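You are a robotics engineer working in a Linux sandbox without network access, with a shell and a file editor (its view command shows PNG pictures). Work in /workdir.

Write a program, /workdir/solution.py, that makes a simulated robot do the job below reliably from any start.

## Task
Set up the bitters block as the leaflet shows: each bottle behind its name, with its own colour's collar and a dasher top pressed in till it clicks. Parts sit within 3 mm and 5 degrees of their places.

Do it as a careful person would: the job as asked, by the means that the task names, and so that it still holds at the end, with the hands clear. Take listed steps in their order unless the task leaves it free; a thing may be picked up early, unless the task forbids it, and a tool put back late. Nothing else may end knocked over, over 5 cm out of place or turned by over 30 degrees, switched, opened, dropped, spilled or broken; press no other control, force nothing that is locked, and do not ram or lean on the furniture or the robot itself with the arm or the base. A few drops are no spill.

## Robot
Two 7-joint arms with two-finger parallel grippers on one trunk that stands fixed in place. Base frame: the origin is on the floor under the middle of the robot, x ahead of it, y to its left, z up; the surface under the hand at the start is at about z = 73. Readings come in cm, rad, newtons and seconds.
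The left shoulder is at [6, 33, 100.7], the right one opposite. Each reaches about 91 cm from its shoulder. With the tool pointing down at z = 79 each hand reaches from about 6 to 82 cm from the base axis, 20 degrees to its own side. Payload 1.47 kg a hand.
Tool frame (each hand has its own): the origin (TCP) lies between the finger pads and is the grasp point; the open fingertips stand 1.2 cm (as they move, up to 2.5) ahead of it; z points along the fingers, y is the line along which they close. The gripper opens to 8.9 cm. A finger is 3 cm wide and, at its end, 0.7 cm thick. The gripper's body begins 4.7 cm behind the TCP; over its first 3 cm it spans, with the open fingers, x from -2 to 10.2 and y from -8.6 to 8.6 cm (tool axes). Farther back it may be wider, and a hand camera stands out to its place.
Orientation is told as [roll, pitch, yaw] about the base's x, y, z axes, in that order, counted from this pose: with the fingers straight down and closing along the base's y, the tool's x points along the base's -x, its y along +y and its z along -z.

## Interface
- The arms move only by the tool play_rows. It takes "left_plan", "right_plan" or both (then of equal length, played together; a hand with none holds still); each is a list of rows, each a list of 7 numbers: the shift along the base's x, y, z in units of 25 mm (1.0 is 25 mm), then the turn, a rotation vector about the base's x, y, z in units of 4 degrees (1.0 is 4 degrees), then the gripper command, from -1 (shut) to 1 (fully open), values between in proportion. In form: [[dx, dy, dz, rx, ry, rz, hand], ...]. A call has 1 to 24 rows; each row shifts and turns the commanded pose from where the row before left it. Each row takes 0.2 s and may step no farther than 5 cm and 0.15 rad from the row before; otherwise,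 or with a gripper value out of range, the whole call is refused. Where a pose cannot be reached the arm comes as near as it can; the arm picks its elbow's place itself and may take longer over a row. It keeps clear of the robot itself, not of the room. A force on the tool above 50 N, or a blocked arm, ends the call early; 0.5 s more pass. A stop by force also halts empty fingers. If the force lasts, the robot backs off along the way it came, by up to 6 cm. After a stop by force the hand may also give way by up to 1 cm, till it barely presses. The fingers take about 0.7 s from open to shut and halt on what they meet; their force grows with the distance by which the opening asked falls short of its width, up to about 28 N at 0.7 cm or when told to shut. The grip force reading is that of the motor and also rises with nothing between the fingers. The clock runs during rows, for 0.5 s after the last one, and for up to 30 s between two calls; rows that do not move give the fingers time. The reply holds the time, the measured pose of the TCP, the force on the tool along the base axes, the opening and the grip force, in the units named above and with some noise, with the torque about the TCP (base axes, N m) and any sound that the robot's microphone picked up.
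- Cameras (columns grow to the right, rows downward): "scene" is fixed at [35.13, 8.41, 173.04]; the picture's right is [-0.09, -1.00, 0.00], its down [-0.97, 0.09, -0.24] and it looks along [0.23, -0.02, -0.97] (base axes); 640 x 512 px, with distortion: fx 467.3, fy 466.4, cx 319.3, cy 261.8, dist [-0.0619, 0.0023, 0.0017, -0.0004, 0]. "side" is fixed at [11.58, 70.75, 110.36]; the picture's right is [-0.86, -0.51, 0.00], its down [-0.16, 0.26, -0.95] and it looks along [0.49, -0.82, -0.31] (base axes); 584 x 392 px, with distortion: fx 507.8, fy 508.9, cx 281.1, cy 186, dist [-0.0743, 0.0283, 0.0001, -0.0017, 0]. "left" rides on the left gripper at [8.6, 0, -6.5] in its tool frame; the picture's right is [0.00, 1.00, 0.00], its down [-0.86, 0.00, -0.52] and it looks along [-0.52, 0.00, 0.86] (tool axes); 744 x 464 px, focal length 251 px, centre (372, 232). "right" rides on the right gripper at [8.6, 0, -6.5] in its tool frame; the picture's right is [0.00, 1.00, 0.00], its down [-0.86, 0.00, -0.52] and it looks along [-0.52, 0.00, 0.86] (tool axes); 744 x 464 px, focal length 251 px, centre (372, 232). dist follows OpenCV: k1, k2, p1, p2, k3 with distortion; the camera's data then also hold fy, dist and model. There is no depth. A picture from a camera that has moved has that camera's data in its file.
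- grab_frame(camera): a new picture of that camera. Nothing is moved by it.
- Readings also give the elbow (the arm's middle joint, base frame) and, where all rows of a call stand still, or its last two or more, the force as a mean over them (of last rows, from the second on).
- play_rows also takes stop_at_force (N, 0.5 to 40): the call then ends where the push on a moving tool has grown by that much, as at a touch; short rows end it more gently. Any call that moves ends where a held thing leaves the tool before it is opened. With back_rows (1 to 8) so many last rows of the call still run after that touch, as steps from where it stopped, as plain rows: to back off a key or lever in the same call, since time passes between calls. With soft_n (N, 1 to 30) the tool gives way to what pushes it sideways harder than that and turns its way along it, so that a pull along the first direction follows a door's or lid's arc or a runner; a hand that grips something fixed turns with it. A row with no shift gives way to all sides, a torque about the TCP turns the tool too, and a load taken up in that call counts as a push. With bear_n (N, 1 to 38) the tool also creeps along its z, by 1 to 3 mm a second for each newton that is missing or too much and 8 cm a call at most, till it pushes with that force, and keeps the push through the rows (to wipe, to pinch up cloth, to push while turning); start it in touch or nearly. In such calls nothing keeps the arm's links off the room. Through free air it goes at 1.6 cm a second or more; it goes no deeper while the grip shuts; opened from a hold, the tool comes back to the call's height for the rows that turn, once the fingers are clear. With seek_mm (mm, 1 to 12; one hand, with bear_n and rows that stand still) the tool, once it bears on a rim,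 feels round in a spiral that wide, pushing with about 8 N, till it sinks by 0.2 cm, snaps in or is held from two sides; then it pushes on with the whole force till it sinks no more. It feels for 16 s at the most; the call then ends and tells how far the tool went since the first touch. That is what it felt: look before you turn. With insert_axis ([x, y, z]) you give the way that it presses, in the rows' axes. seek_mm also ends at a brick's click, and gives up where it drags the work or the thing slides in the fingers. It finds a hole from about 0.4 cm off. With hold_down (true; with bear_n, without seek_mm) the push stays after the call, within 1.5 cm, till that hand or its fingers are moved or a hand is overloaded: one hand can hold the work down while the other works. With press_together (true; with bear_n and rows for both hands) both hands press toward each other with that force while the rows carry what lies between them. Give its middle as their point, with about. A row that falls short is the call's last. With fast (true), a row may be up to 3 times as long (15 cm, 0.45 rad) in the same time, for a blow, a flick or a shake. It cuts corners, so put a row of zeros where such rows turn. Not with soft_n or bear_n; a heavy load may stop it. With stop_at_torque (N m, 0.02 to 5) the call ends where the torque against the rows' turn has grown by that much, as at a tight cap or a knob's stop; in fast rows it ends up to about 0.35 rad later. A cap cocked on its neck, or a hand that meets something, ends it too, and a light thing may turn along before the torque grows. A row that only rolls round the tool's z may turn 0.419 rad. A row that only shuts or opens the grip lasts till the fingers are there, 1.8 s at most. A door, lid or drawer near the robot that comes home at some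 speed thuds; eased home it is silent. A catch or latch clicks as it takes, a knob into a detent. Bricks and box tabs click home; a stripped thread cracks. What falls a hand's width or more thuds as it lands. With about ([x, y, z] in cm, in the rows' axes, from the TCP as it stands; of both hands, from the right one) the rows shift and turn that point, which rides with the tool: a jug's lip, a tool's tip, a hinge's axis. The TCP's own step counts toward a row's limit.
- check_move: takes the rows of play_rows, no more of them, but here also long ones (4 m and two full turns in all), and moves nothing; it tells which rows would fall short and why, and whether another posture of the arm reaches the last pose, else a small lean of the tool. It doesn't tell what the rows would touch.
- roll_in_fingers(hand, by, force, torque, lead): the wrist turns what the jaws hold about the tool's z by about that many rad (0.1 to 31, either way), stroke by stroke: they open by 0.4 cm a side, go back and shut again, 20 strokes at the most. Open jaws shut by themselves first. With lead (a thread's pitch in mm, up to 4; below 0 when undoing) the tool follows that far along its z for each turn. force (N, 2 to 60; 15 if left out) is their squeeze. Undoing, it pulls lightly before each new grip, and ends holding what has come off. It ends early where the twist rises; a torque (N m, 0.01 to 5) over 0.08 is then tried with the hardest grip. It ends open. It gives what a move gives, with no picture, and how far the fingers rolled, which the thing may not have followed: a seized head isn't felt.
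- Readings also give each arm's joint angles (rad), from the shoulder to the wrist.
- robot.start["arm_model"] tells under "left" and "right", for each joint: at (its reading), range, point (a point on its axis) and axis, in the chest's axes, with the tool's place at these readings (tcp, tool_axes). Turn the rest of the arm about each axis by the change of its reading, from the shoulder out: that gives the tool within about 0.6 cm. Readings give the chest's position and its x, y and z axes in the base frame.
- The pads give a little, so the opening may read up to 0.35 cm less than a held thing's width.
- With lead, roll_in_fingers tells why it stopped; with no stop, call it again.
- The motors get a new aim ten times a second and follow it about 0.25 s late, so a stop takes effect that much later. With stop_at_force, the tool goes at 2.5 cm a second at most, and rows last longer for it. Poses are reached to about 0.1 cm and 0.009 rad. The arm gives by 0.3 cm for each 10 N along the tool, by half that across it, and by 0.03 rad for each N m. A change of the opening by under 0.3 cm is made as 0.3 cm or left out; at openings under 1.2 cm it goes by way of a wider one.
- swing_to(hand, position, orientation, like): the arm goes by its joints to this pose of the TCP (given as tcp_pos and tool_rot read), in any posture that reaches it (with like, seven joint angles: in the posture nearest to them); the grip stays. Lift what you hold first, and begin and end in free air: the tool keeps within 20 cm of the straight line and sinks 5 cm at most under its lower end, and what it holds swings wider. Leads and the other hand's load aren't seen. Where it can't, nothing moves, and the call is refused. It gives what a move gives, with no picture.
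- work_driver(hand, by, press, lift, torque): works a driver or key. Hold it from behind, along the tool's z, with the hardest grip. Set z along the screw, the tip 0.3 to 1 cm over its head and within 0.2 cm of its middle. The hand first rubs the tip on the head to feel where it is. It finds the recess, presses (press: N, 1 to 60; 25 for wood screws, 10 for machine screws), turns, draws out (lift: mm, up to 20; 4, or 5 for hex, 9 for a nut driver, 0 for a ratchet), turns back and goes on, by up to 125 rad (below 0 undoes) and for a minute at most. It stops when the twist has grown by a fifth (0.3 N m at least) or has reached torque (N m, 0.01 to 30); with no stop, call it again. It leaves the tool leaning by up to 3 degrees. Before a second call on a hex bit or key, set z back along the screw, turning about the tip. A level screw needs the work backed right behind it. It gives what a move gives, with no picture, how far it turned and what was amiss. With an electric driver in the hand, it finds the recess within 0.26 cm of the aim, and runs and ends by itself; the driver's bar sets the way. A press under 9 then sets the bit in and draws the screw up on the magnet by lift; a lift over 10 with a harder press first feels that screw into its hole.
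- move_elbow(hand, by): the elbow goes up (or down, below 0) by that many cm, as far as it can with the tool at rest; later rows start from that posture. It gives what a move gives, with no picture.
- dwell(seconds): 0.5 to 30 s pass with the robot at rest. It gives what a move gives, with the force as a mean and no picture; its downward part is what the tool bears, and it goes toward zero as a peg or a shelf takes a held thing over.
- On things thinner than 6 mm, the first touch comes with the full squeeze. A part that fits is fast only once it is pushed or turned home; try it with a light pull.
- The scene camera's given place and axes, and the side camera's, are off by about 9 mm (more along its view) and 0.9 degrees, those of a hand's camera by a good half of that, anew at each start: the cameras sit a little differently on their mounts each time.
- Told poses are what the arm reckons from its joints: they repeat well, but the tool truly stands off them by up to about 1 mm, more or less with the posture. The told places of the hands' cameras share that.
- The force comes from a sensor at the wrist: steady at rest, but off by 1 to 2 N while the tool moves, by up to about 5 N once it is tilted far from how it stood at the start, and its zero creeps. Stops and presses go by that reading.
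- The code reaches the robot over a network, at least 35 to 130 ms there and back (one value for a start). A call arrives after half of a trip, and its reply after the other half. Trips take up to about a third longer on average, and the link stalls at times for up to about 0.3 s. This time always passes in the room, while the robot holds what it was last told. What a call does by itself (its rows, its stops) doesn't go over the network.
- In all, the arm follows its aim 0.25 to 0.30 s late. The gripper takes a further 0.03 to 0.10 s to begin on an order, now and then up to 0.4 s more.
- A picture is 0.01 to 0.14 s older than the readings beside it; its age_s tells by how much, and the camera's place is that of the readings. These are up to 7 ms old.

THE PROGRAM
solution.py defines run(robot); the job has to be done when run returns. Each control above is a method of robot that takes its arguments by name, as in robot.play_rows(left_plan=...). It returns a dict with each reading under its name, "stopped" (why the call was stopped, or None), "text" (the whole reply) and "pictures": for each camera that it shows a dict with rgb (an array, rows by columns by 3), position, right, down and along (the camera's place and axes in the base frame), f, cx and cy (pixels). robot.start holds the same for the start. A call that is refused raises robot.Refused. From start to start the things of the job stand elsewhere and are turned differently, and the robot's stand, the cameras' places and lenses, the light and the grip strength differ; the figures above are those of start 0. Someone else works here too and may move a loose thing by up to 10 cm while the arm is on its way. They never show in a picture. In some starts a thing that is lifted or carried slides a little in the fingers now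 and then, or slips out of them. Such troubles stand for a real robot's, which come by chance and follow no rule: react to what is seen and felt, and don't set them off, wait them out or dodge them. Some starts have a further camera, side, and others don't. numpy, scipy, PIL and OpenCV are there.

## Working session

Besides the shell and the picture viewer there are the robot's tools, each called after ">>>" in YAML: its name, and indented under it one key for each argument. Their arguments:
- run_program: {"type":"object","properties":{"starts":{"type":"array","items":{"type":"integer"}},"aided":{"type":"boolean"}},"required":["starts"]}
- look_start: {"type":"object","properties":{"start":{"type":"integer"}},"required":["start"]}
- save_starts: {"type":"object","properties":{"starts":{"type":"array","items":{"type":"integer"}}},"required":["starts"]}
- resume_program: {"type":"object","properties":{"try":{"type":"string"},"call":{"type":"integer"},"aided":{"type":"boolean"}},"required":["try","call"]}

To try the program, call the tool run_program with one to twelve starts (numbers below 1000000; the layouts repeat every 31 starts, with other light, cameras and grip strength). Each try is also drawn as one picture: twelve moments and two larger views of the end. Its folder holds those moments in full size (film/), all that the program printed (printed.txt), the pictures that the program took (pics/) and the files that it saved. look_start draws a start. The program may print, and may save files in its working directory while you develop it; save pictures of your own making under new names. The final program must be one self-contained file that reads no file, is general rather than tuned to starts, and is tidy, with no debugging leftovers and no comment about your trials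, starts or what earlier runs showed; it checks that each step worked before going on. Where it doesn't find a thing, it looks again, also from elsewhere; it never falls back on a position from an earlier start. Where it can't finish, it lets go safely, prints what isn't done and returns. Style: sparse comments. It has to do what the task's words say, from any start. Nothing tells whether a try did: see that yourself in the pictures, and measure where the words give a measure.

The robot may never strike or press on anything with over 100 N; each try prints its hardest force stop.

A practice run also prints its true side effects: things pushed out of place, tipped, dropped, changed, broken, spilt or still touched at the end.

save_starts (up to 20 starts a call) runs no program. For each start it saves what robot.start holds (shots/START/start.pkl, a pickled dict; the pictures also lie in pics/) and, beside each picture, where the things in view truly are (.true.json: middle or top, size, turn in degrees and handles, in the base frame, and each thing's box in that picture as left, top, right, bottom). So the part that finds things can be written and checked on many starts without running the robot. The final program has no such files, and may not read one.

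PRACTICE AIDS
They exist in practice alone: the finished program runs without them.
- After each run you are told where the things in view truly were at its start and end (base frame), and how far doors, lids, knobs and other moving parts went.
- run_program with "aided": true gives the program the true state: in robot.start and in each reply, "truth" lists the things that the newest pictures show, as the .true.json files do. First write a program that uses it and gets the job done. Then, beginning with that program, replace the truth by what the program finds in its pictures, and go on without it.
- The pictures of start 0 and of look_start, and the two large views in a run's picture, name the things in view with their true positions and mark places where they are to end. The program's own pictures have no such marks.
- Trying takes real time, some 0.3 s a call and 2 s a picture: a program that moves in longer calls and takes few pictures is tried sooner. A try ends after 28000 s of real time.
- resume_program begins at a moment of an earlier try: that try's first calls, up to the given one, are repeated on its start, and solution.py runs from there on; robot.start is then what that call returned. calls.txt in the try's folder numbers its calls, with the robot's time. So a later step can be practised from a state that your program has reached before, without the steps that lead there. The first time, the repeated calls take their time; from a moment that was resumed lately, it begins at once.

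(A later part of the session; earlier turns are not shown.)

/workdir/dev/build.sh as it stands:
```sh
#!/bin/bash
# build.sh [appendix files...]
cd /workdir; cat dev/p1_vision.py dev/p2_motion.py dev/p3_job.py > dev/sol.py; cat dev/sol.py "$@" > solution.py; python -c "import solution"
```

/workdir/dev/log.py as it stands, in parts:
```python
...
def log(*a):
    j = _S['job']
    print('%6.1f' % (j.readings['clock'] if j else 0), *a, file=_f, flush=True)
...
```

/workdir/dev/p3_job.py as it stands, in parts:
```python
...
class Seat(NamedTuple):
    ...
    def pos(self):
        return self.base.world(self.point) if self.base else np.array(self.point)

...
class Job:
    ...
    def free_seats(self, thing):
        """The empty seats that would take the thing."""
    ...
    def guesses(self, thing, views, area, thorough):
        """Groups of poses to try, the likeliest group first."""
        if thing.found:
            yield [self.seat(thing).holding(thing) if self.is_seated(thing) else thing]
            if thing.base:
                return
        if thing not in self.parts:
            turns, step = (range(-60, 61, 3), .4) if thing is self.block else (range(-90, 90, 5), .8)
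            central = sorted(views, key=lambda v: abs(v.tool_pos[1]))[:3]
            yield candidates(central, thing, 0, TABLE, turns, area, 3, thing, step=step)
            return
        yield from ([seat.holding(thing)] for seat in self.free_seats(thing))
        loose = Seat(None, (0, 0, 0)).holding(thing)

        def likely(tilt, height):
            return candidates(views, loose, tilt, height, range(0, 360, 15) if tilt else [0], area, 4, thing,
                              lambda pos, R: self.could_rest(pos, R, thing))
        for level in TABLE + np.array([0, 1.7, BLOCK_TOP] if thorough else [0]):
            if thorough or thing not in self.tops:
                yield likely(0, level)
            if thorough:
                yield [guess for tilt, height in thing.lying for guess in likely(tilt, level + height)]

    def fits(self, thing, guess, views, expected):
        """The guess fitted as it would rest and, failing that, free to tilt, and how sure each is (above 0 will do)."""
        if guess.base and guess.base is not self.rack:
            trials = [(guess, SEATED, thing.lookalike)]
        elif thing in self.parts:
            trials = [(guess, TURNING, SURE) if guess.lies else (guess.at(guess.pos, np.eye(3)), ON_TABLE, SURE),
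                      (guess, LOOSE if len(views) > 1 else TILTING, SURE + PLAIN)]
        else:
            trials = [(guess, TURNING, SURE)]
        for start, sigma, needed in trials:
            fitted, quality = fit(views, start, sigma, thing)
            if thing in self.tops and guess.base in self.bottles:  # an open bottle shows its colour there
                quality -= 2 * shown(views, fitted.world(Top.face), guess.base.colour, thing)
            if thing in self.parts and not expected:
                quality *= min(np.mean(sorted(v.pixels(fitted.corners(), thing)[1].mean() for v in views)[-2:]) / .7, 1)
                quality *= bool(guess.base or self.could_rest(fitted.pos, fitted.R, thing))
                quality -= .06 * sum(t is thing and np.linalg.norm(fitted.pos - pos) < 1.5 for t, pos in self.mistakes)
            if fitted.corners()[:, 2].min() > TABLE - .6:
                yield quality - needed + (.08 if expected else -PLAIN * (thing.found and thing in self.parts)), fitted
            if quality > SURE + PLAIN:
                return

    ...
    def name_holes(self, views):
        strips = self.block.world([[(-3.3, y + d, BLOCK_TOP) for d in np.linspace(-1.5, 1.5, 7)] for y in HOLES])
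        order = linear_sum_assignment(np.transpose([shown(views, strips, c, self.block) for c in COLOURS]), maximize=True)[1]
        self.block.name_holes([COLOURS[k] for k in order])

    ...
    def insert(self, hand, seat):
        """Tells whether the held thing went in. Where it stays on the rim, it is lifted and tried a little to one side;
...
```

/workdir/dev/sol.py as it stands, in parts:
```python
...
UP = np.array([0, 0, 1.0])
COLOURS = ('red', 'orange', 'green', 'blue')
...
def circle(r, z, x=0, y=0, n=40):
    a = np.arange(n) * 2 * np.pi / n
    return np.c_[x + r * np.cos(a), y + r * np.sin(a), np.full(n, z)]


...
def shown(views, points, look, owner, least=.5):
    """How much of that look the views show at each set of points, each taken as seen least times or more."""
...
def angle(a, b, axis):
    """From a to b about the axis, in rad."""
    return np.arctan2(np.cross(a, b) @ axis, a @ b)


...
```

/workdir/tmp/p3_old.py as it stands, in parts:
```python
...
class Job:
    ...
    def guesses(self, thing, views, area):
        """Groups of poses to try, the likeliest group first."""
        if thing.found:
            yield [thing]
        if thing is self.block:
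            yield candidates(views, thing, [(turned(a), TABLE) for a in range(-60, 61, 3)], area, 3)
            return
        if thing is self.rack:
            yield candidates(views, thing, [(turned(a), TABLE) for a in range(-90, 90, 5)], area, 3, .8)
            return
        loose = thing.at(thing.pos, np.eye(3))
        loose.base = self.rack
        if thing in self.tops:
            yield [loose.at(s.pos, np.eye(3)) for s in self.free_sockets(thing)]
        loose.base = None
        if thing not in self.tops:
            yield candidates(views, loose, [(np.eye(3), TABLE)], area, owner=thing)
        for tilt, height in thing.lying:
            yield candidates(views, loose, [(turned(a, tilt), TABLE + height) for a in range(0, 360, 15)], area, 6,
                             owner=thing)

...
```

View /workdir/tmp/m0.png

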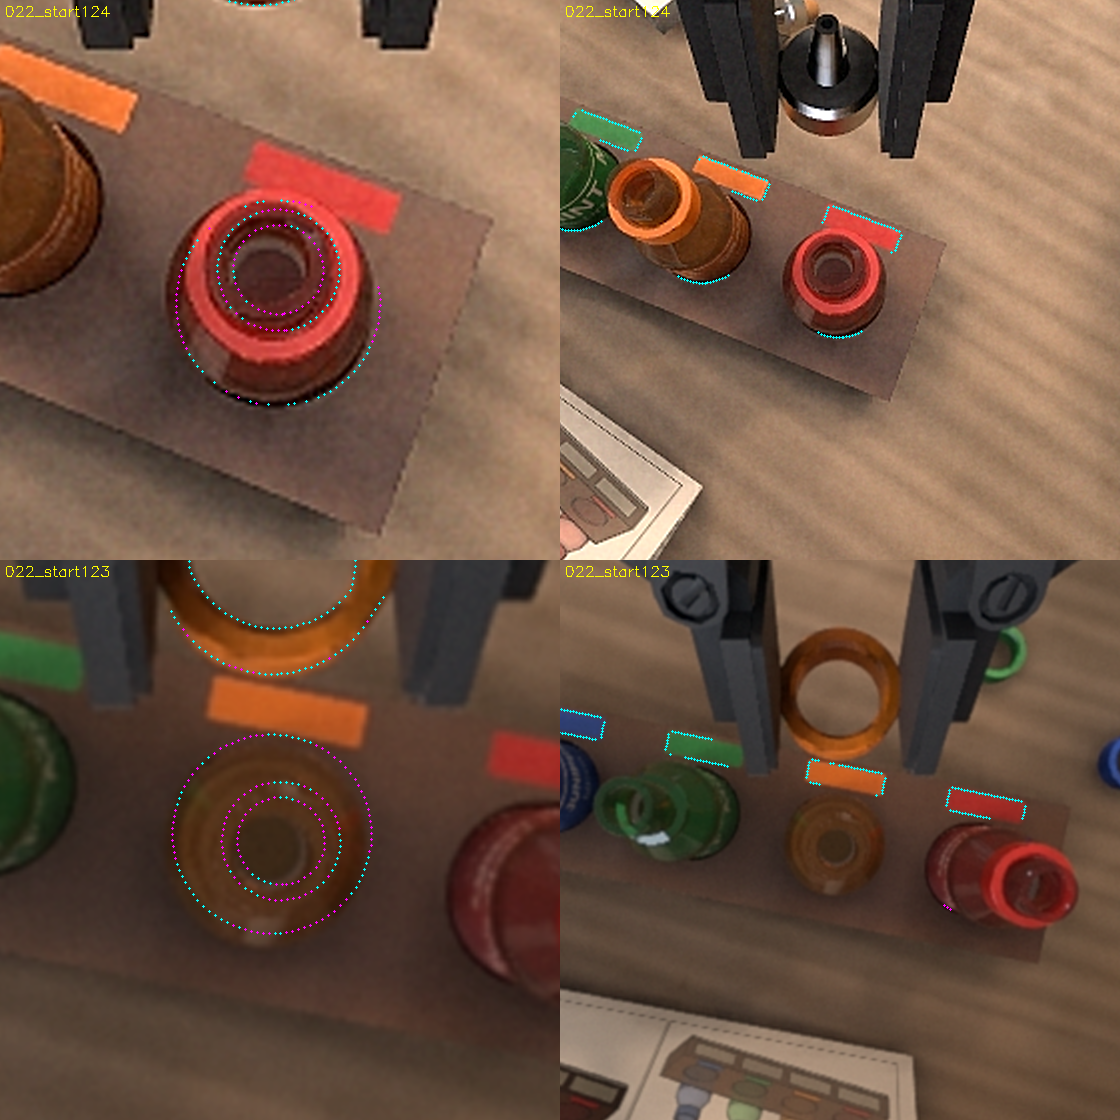

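```bash
cd /workdir; cat > tmp/b9.py <<'E'
import re,glob,collections,numpy as np
D=collections.defaultdict(list)
for f in sorted(sum((glob.glob(f'/workdir/runs/{p}_*/log.txt') for p in ('016','017','018','019','020','021','022')),[])):
    for s in open(f):
        m=re.match(r'\s*([\d.]+)\s+sight (\w+ )?(bottle|collar|top|block|rack) ([-\d.]+) \[.*?\] (None|block|rack|\w+ bottle) q \(\[.*?\], (\d+)\)',s)
        if m and float(m[1])>80 and (m[5]!='None' or m[3] in('block','rack')): D[(m[3],m[5].split()[-1])].append((float(m[4]),f.split('/')[-2],m[1],m[2]))
for k,v in D.items():
    v.sort(); print(k,len(v),np.percentile([x[0] for x in v],[1,5,50]).round(2)); print('   ',[f'{x[0]} {x[1][1:]}@{x[2]} {x[3]}' for x in v[:12]])
E
python tmp/b9.py
```

```text
('block', 'None') 2350 [0.16 0.3  0.56]
    ['-0.3 20_start39@646.4 None', '-0.3 21_start45@1901.9 None', '-0.3 21_start45@1903.1 None', '-0.26 22_start118@464.6 None', '-0.16 20_start34@637.8 None', '-0.12 22_start120@464.5 None', '-0.02 18_start104@203.2 None', '0.04 19_start113@460.3 None', '0.06 21_start42@189.6 None', '0.08 19_start113@457.3 None', '0.09 18_start103@470.1 None', '0.09 18_start110@166.0 None']
('bottle', 'block') 1971 [0.11 0.22 0.41]
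    ['-0.25 17_start4@289.1 red ', '-0.24 17_start4@255.2 red ', '-0.16 17_start4@103.7 red ', '-0.12 17_start4@112.2 red ', '-0.1 20_start32@131.0 orange ', '-0.08 17_start4@145.0 red ', '-0.07 17_start4@167.1 red ', '-0.07 17_start6@148.2 green ', '-0.06 17_start4@122.9 red ', '-0.05 17_start4@156.5 red ', '0.04 19_start104@224.2 orange ', '0.05 16_start18@402.7 orange ']
('rack', 'None') 1276 [0.41 0.44 0.7 ]
    ['0.25 20_start36@147.0 None', '0.33 20_start36@309.6 None', '0.33 21_start44@1674.1 None', '0.38 21_start44@1604.1 None', '0.38 21_start44@1606.6 None', '0.39 21_start44@1191.8 None', '0.39 21_start44@810.5 None', '0.4 21_start44@1006.7 None', '0.4 21_start44@1212.1 None', '0.4 21_start44@823.2 None', '0.4 21_start44@869.1 None', '0.4 21_start44@959.0 None']
('collar', 'bottle') 276 [0.2  0.25 0.46]
    ['0.15 21_start40@301.1 blue ', '0.16 22_start122@276.4 green ', '0.19 21_start45@300.0 blue ', '0.21 17_start2@457.7 green ', '0.23 17_start10@430.1 blue ', '0.23 18_start105@291.4 green ', '0.23 18_start111@213.2 red ', '0.23 19_start107@336.0 blue ', '0.24 18_start110@239.7 green ', '0.24 20_start33@355.2 green ', '0.25 17_start2@449.2 green ', '0.25 18_start102@205.6 red ']
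('top', 'rack') 596 [0.03 0.16 0.35]
    ['-0.13 21_start44@1274.3 blue ', '-0.12 17_start6@681.5 green ', '-0.1 17_start1@680.6 blue ', '-0.1 17_start1@704.4 blue ', '-0.09 17_start6@740.4 green ', '-0.02 17_start1@607.8 blue ', '0.03 21_start44@489.6 orange ', '0.04 21_start44@496.6 orange ', '0.05 21_start44@476.1 orange ', '0.06 21_start44@469.2 orange ', '0.06 21_start44@748.7 green ', '0.06 22_start126@404.4 green ']
('top', 'bottle') 851 [-0.02  0.09  0.27]
    ['-0.96 21_start40@928.8 blue ', '-0.87 21_start45@602.2 red ', '-0.58 21_start45@2134.5 blue ', '-0.07 21_start45@1680.2 blue ', '-0.05 21_start45@1581.9 blue ', '-0.05 21_start45@2179.1 red ', '-0.04 18_start104@538.3 orange ', '-0.03 18_start107@422.6 green ', '-0.03 18_start107@450.5 green ', '-0.02 18_start101@355.3 orange ', '-0.01 18_start107@444.2 green ', '-0.01 21_start45@1697.3 blue ']
```

```bash
cd /workdir; python - <<'E'
def sub(f,a,b):
    s=open(f).read(); assert s.count(a)==1,(a,s.count(a)); open(f,'w').write(s.replace(a,b))
f='dev/p3_job.py'
sub(f,"(thing.found and thing in self.parts))","(thing.found and thing is not self.rack))")
sub(f,"""        if thing not in self.parts:
            enough""","""        if thing is self.rack:
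            enough""")
E
bash dev/build.sh; sed -i "s/for p in (.*)),\[\])/for p in __import__('sys').argv[1:]),[])/" tmp/b9.py; python tmp/b9.py 019 022 | tail -4; grep -h "sight .* top" runs/022_start126/log.txt | awk '$1>395 && $1<412' | cut -c1-140;  grep -h "sight blue top" runs/022_start124/log.txt | head -8 | cut -c1-140
```

```text
('top', 'rack') 191 [0.15 0.19 0.34]
    ['0.06 22_start126@404.4 green ', '0.13 19_start112@300.9 red ', '0.15 19_start100@683.0 blue ', '0.15 19_start101@346.5 orange ', '0.16 19_start100@552.8 red ', '0.16 19_start114@288.8 red ', '0.17 19_start100@593.9 orange ', '0.17 22_start126@448.1 blue ', '0.18 19_start104@288.3 red ', '0.19 19_start101@304.5 red ', '0.19 22_start122@353.5 orange ', '0.2 19_start113@285.1 red ']
('top', 'bottle') 288 [0.14 0.19 0.33]
    ['0.1 19_start107@361.3 red ', '0.11 19_start107@448.4 green ', '0.12 19_start107@359.8 red ', '0.14 22_start124@388.3 red ', '0.15 22_start126@427.3 green ', '0.16 19_start113@460.3 blue ', '0.17 19_start109@387.8 orange ', '0.17 19_start112@323.0 red ', '0.17 19_start113@304.4 red ', '0.18 19_start104@309.4 red ', '0.18 19_start114@308.1 red ', '0.18 22_start129@373.7 orange ']
 402.4  sight green top 0.30 [ 49.37 -11.12  73.6 ] rack q ([0.6], 1)  (0.0s)
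 404.4  sight green top 0.06 [ 49.4  -10.98  73.6 ] rack q ([0.48, 0.36], 2)  (0.0s)
  29.9  sight blue top -0.24 [ 52.44 -10.73  73.6 ] rack q ([0.15, 0.14], 2)  (1.1s)
  71.8  sight blue top -0.23 [52.21 -9.91 73.6 ] rack q ([0.18, 0.15], 2)  (0.4s)
  84.8  sight blue top 0.24 [48.73 -0.68 73.51] None q ([0.62, 0.55, 0.49, 0.49], 31)  (2.0s)
 208.0  sight blue top 0.41 [48.67 -0.66 73.51] None q ([0.71], 1)  (0.0s)
 209.9  sight blue top 0.41 [48.61 -0.76 73.51] None q ([0.71], 1)  (0.0s)
 263.5  sight blue top 0.46 [48.69 -0.68 73.51] None q ([0.76], 1)  (0.0s)
 265.3  sight blue top 0.39 [48.67 -0.74 73.51] None q ([0.69], 1)  (0.0s)
 290.1  sight blue top 0.46 [48.74 -0.67 73.51] None q ([0.76], 1)  (0.0s)
```

```bash
cd /workdir; ls runs/022_start127/film runs/022_start127/pics | head -40; python - <<'E'
import cv2,glob,numpy as np
F=sorted(glob.glob('/workdir/runs/022_start127/pics/*.png'))
print(len(F))
a=cv2.imread('/workdir/start0/pics/000_scene.png'); print(a.shape)
E
python -m pyflakes dev/sol.py 2>&1 | head; awk 'length>125' dev/sol.py | wc -l; grep -n "#" dev/sol.py
```

```text
runs/022_start127/film:
00_0s.png
01_19s.png
02_61s.png
03_94s.png
04_126s.png
05_152s.png
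06_195s.png
07_232s.png
08_292s.png
09_344s.png
10_431s.png
11_502s.png

runs/022_start127/pics:
000_left.json
000_left.png
000_right.json
000_right.png
000_scene.json
000_scene.png
000_side.json
000_side.png
006_left.json
006_left.png
008_left.json
008_left.png
011_left.json
011_left.png
014_left.json
014_left.png
017_left.json
017_left.png
023_right.json
023_right.png
025_right.json
025_right.png
028_right.json
028_right.png
031_right.json
70
(512, 640, 3)
python3.13: No module named pyflakes
1
29:# Chroma seen from the wood's: direction, onset, half width, fall-off beside it, full strength.
42:# ---------------------------------------------------------------- shapes
256:# ---------------------------------------------------------------- pictures
535:# ---------------------------------------------------------------- arms
779:# ---------------------------------------------------------------- the job
875:    # ------------------------------------------------------------ finding
911:            if thing in self.tops and guess.base in self.bottles:  # an open bottle shows its colour there
926:            enough = .52  # moved lengthwise, it still shows most of its old outline
1055:    # ------------------------------------------------------------ planning
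1153:    # ------------------------------------------------------------ handling
1274:        thing.found = clean  # else it gets a closer look
1285:        axis = unit(-UP - .15 * ahead(hand.bearing(hand.pos)))  # the arm gives outward under load
```

View /workdir/runs/022_start127/film.png

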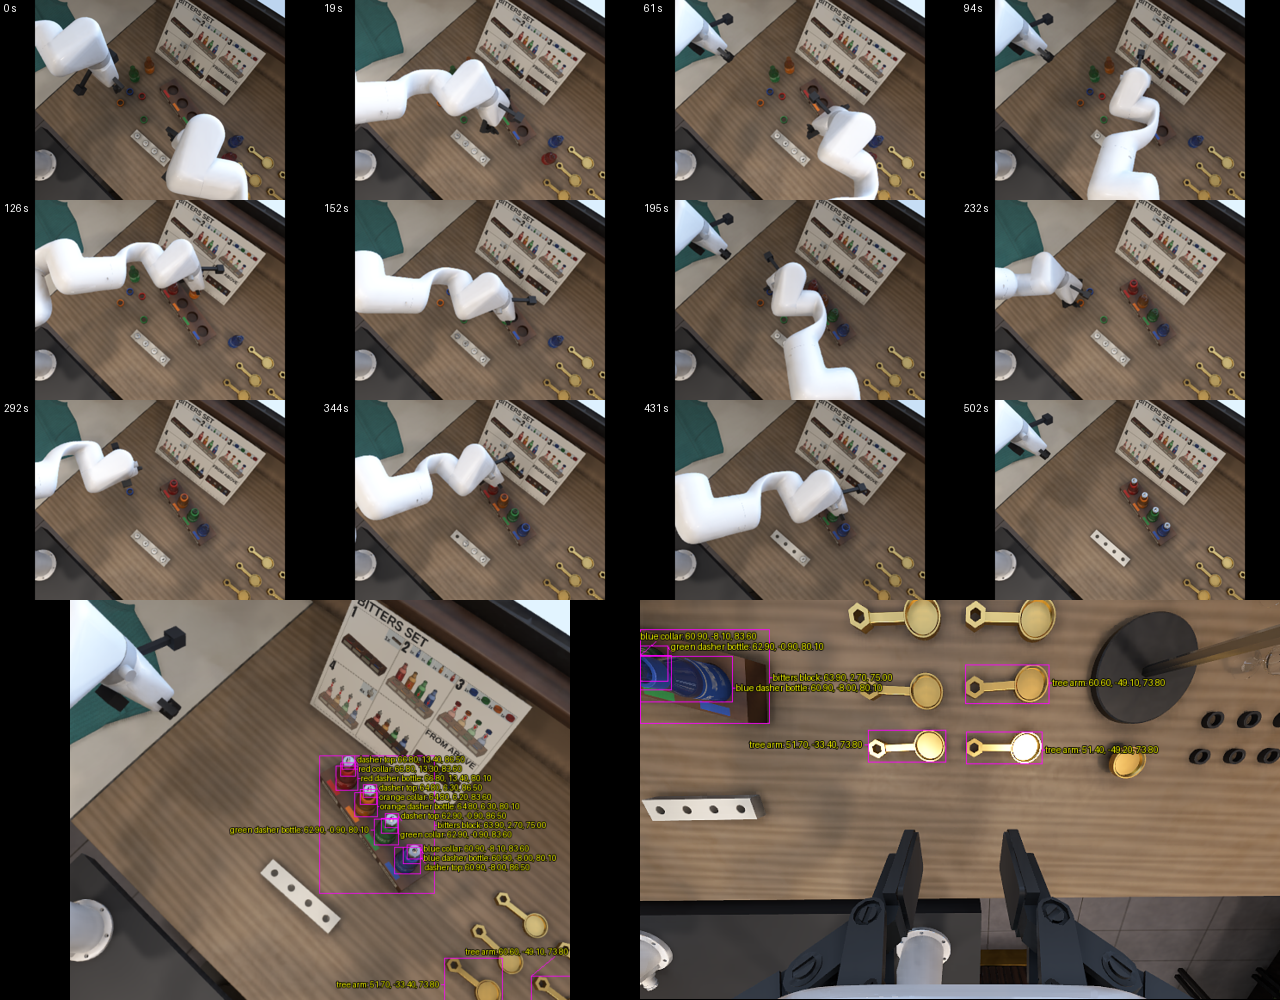

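```bash
cd /workdir; python - <<'E'
import cv2,glob,json,numpy as np,sys
sys.path.insert(0,'dev'); from sol import *
best=[]
for f in glob.glob('runs/022_start12[0-9]/pics/*_left.png')+glob.glob('runs/022_start12[0-9]/pics/*_right.png'):
    if '/000_' in f: continue
    n=int(f.split('/')[-1].split('_')[0])
    if n>40: continue
    p=json.load(open(f[:-3]+'json'))
    a=np.array(p['along']); 
    if a[0]>.3: best.append((a[0],f))
best.sort(reverse=True); print(best[:3])
a=cv2.imread('runs/022_start127/film/11_502s.png'); print(a.shape)
s=cv2.imread('start0/pics/000_side.png'); 
h,w=a.shape[:2]; c=a[:int(h*.8),int(w*.45):int(w*.95)]; c=cv2.resize(c,None,fx=900/c.shape[1],fy=900/c.shape[1],interpolation=cv2.INTER_CUBIC)
cv2.imwrite('tmp/m0.png',np.clip(c*1.3,0,255))
E
```

```text
[]
(400, 640, 3)[ WARN:0@0.446] global loadsave.cpp:1063 imwrite_ Unsupported depth image for selected encoder is fallbacked to CV_8U.
```

View /workdir/tmp/m0.png

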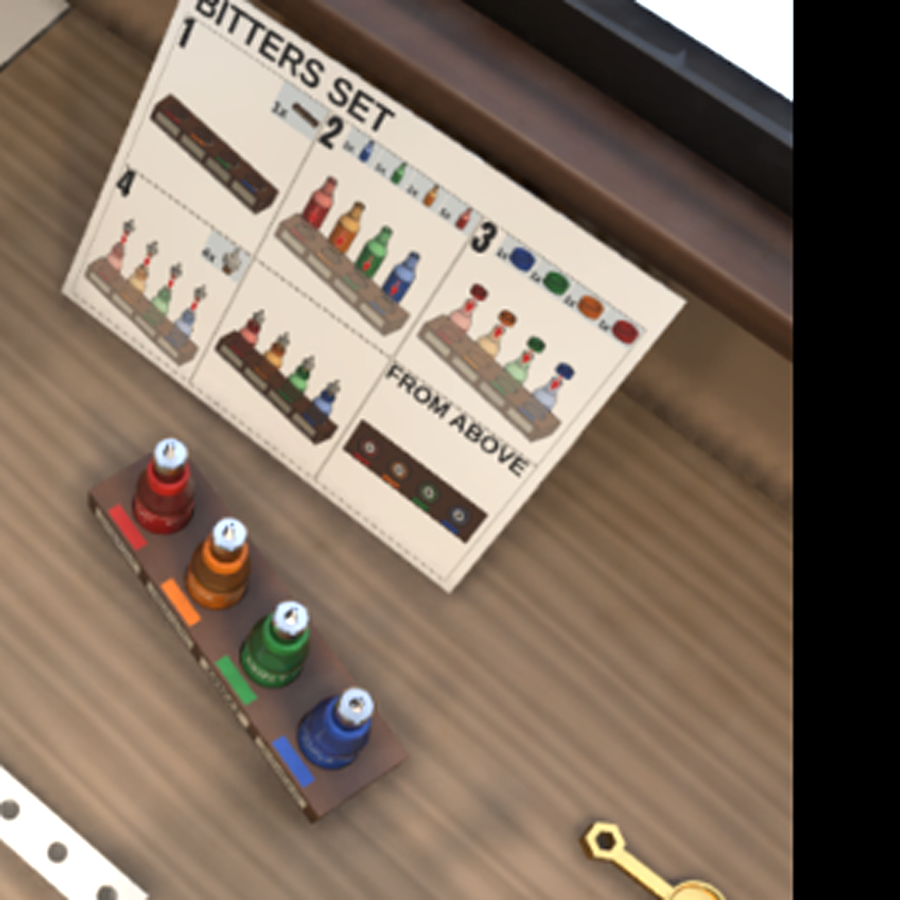

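```bash
cd /workdir; awk 'length>121 {print FILENAME": "FNR": "$0}' dev/p?_*.py; python - <<'E'
import ast,re
src=open('/workdir/dev/sol.py').read(); t=ast.parse(src); names=set()
for n in ast.walk(t):
    if isinstance(n,(ast.FunctionDef,ast.ClassDef)): names.add(n.name)
    if isinstance(n,ast.Name) and isinstance(n.ctx,ast.Store): names.add(n.id)
    if isinstance(n,ast.Attribute) and isinstance(n.ctx,ast.Store): names.add(n.attr)
    if isinstance(n,ast.alias): names.add((n.asname or n.name))
print([n for n in names if len(re.findall(r'\b'+re.escape(n)+r'\b',src))<2])
for f in ast.walk(t):
    if isinstance(f,ast.FunctionDef):
        loads={n.id for n in ast.walk(f) if isinstance(n,ast.Name) and isinstance(n.ctx,ast.Load)}
        u=[a.arg for a in f.args.args if a.arg not in loads and a.arg!='self']+[n.id for n in ast.walk(f) if isinstance(n,ast.Name) and isinstance(n.ctx,ast.Store) and n.id not in loads and n.id!='_']
        if u: print(f.name,u)
print(re.findall(r'open\(|pickle|truth|import time',src))
E
```

```text
dev/p1_vision.py: 192:         self.probes = [(np.vstack(body), colour, 1), (np.vstack([circle(3.4, z, n=8) for z in (1, 5.5, 10)]), colour, -.6)]
dev/p2_motion.py: 119:         joints = [-self.side * np.radians(self.bearing(wrist)), angle(upper, UP, hinge), 0, angle(forearm, upper, hinge) % (2 * np.pi),
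dev/p3_job.py: 181:         order = linear_sum_assignment(np.transpose([shown(views, strips, c, self.block) for c in COLOURS]), maximize=True)[1]
dev/p3_job.py: 337:             standing = sorted((s for s in self.free_seats(thing) if s.base is self.rack), key=lambda s: abs(s.pos[1]))[:1]
['__str__', 'run']
[]
```

```bash
cd /workdir; python - <<'E'
def sub(f,a,b):
    s=open(f).read(); assert s.count(a)==1,(a,s.count(a)); open(f,'w').write(s.replace(a,b))
sub('dev/p1_vision.py',"""        self.probes = [(np.vstack(body), colour, 1), (np.vstack([circle(3.4, z, n=8) for z in (1, 5.5, 10)]), colour, -.6)]
""","""        beside = [circle(3.4, z, n=8) for z in (1, 5.5, 10)]
        self.probes = [(np.vstack(body), colour, 1), (np.vstack(beside), colour, -.6)]
""")
sub('dev/p2_motion.py',"""angle(upper, UP, hinge), 0, angle(forearm, upper, hinge) % (2 * np.pi),
                  self.side * roll""","""angle(upper, UP, hinge), 0,
                  angle(forearm, upper, hinge) % (2 * np.pi), self.side * roll""")
sub('dev/p3_job.py',"""        order = linear_sum_assignment(np.transpose([shown(views, strips, c, self.block) for c in COLOURS]), maximize=True)[1]
        self.block.name_holes([COLOURS[k] for k in order])
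""","""        scores = np.transpose([shown(views, strips, c, self.block) for c in COLOURS])
        self.block.name_holes([COLOURS[k] for k in linear_sum_assignment(scores, maximize=True)[1]])
""")
sub('dev/p3_job.py',"""            standing = sorted((s for s in self.free_seats(thing) if s.base is self.rack), key=lambda s: abs(s.pos[1]))[:1]
""","""            sockets = [s for s in self.free_seats(thing) if s.base is self.rack]
            standing = sorted(sockets, key=lambda s: abs(s.pos[1]))[:1]
""")
E
bash dev/build.sh; cmp solution.py dev/sol.py && echo "no appendix"; tail -15 solution.py; md5sum solution.py
```

```text
no appendix
        self.recover(put_down=True)
        for hand in self.hands:
            with suppress(Trouble):
                hand.park()


def run(robot):
    job = Job(robot)
    try:
        job.work()
    except Trouble as trouble:
        print(f'Giving up: {trouble}.')
    job.finish()
    left = [str(t) for t in job.parts if t not in job.done]
    print(f'Not done: {", ".join(left)}.' if left else 'The bitters block is set up.')
678ec49e948cf7235bccc85c35f028ee  solution.py
```

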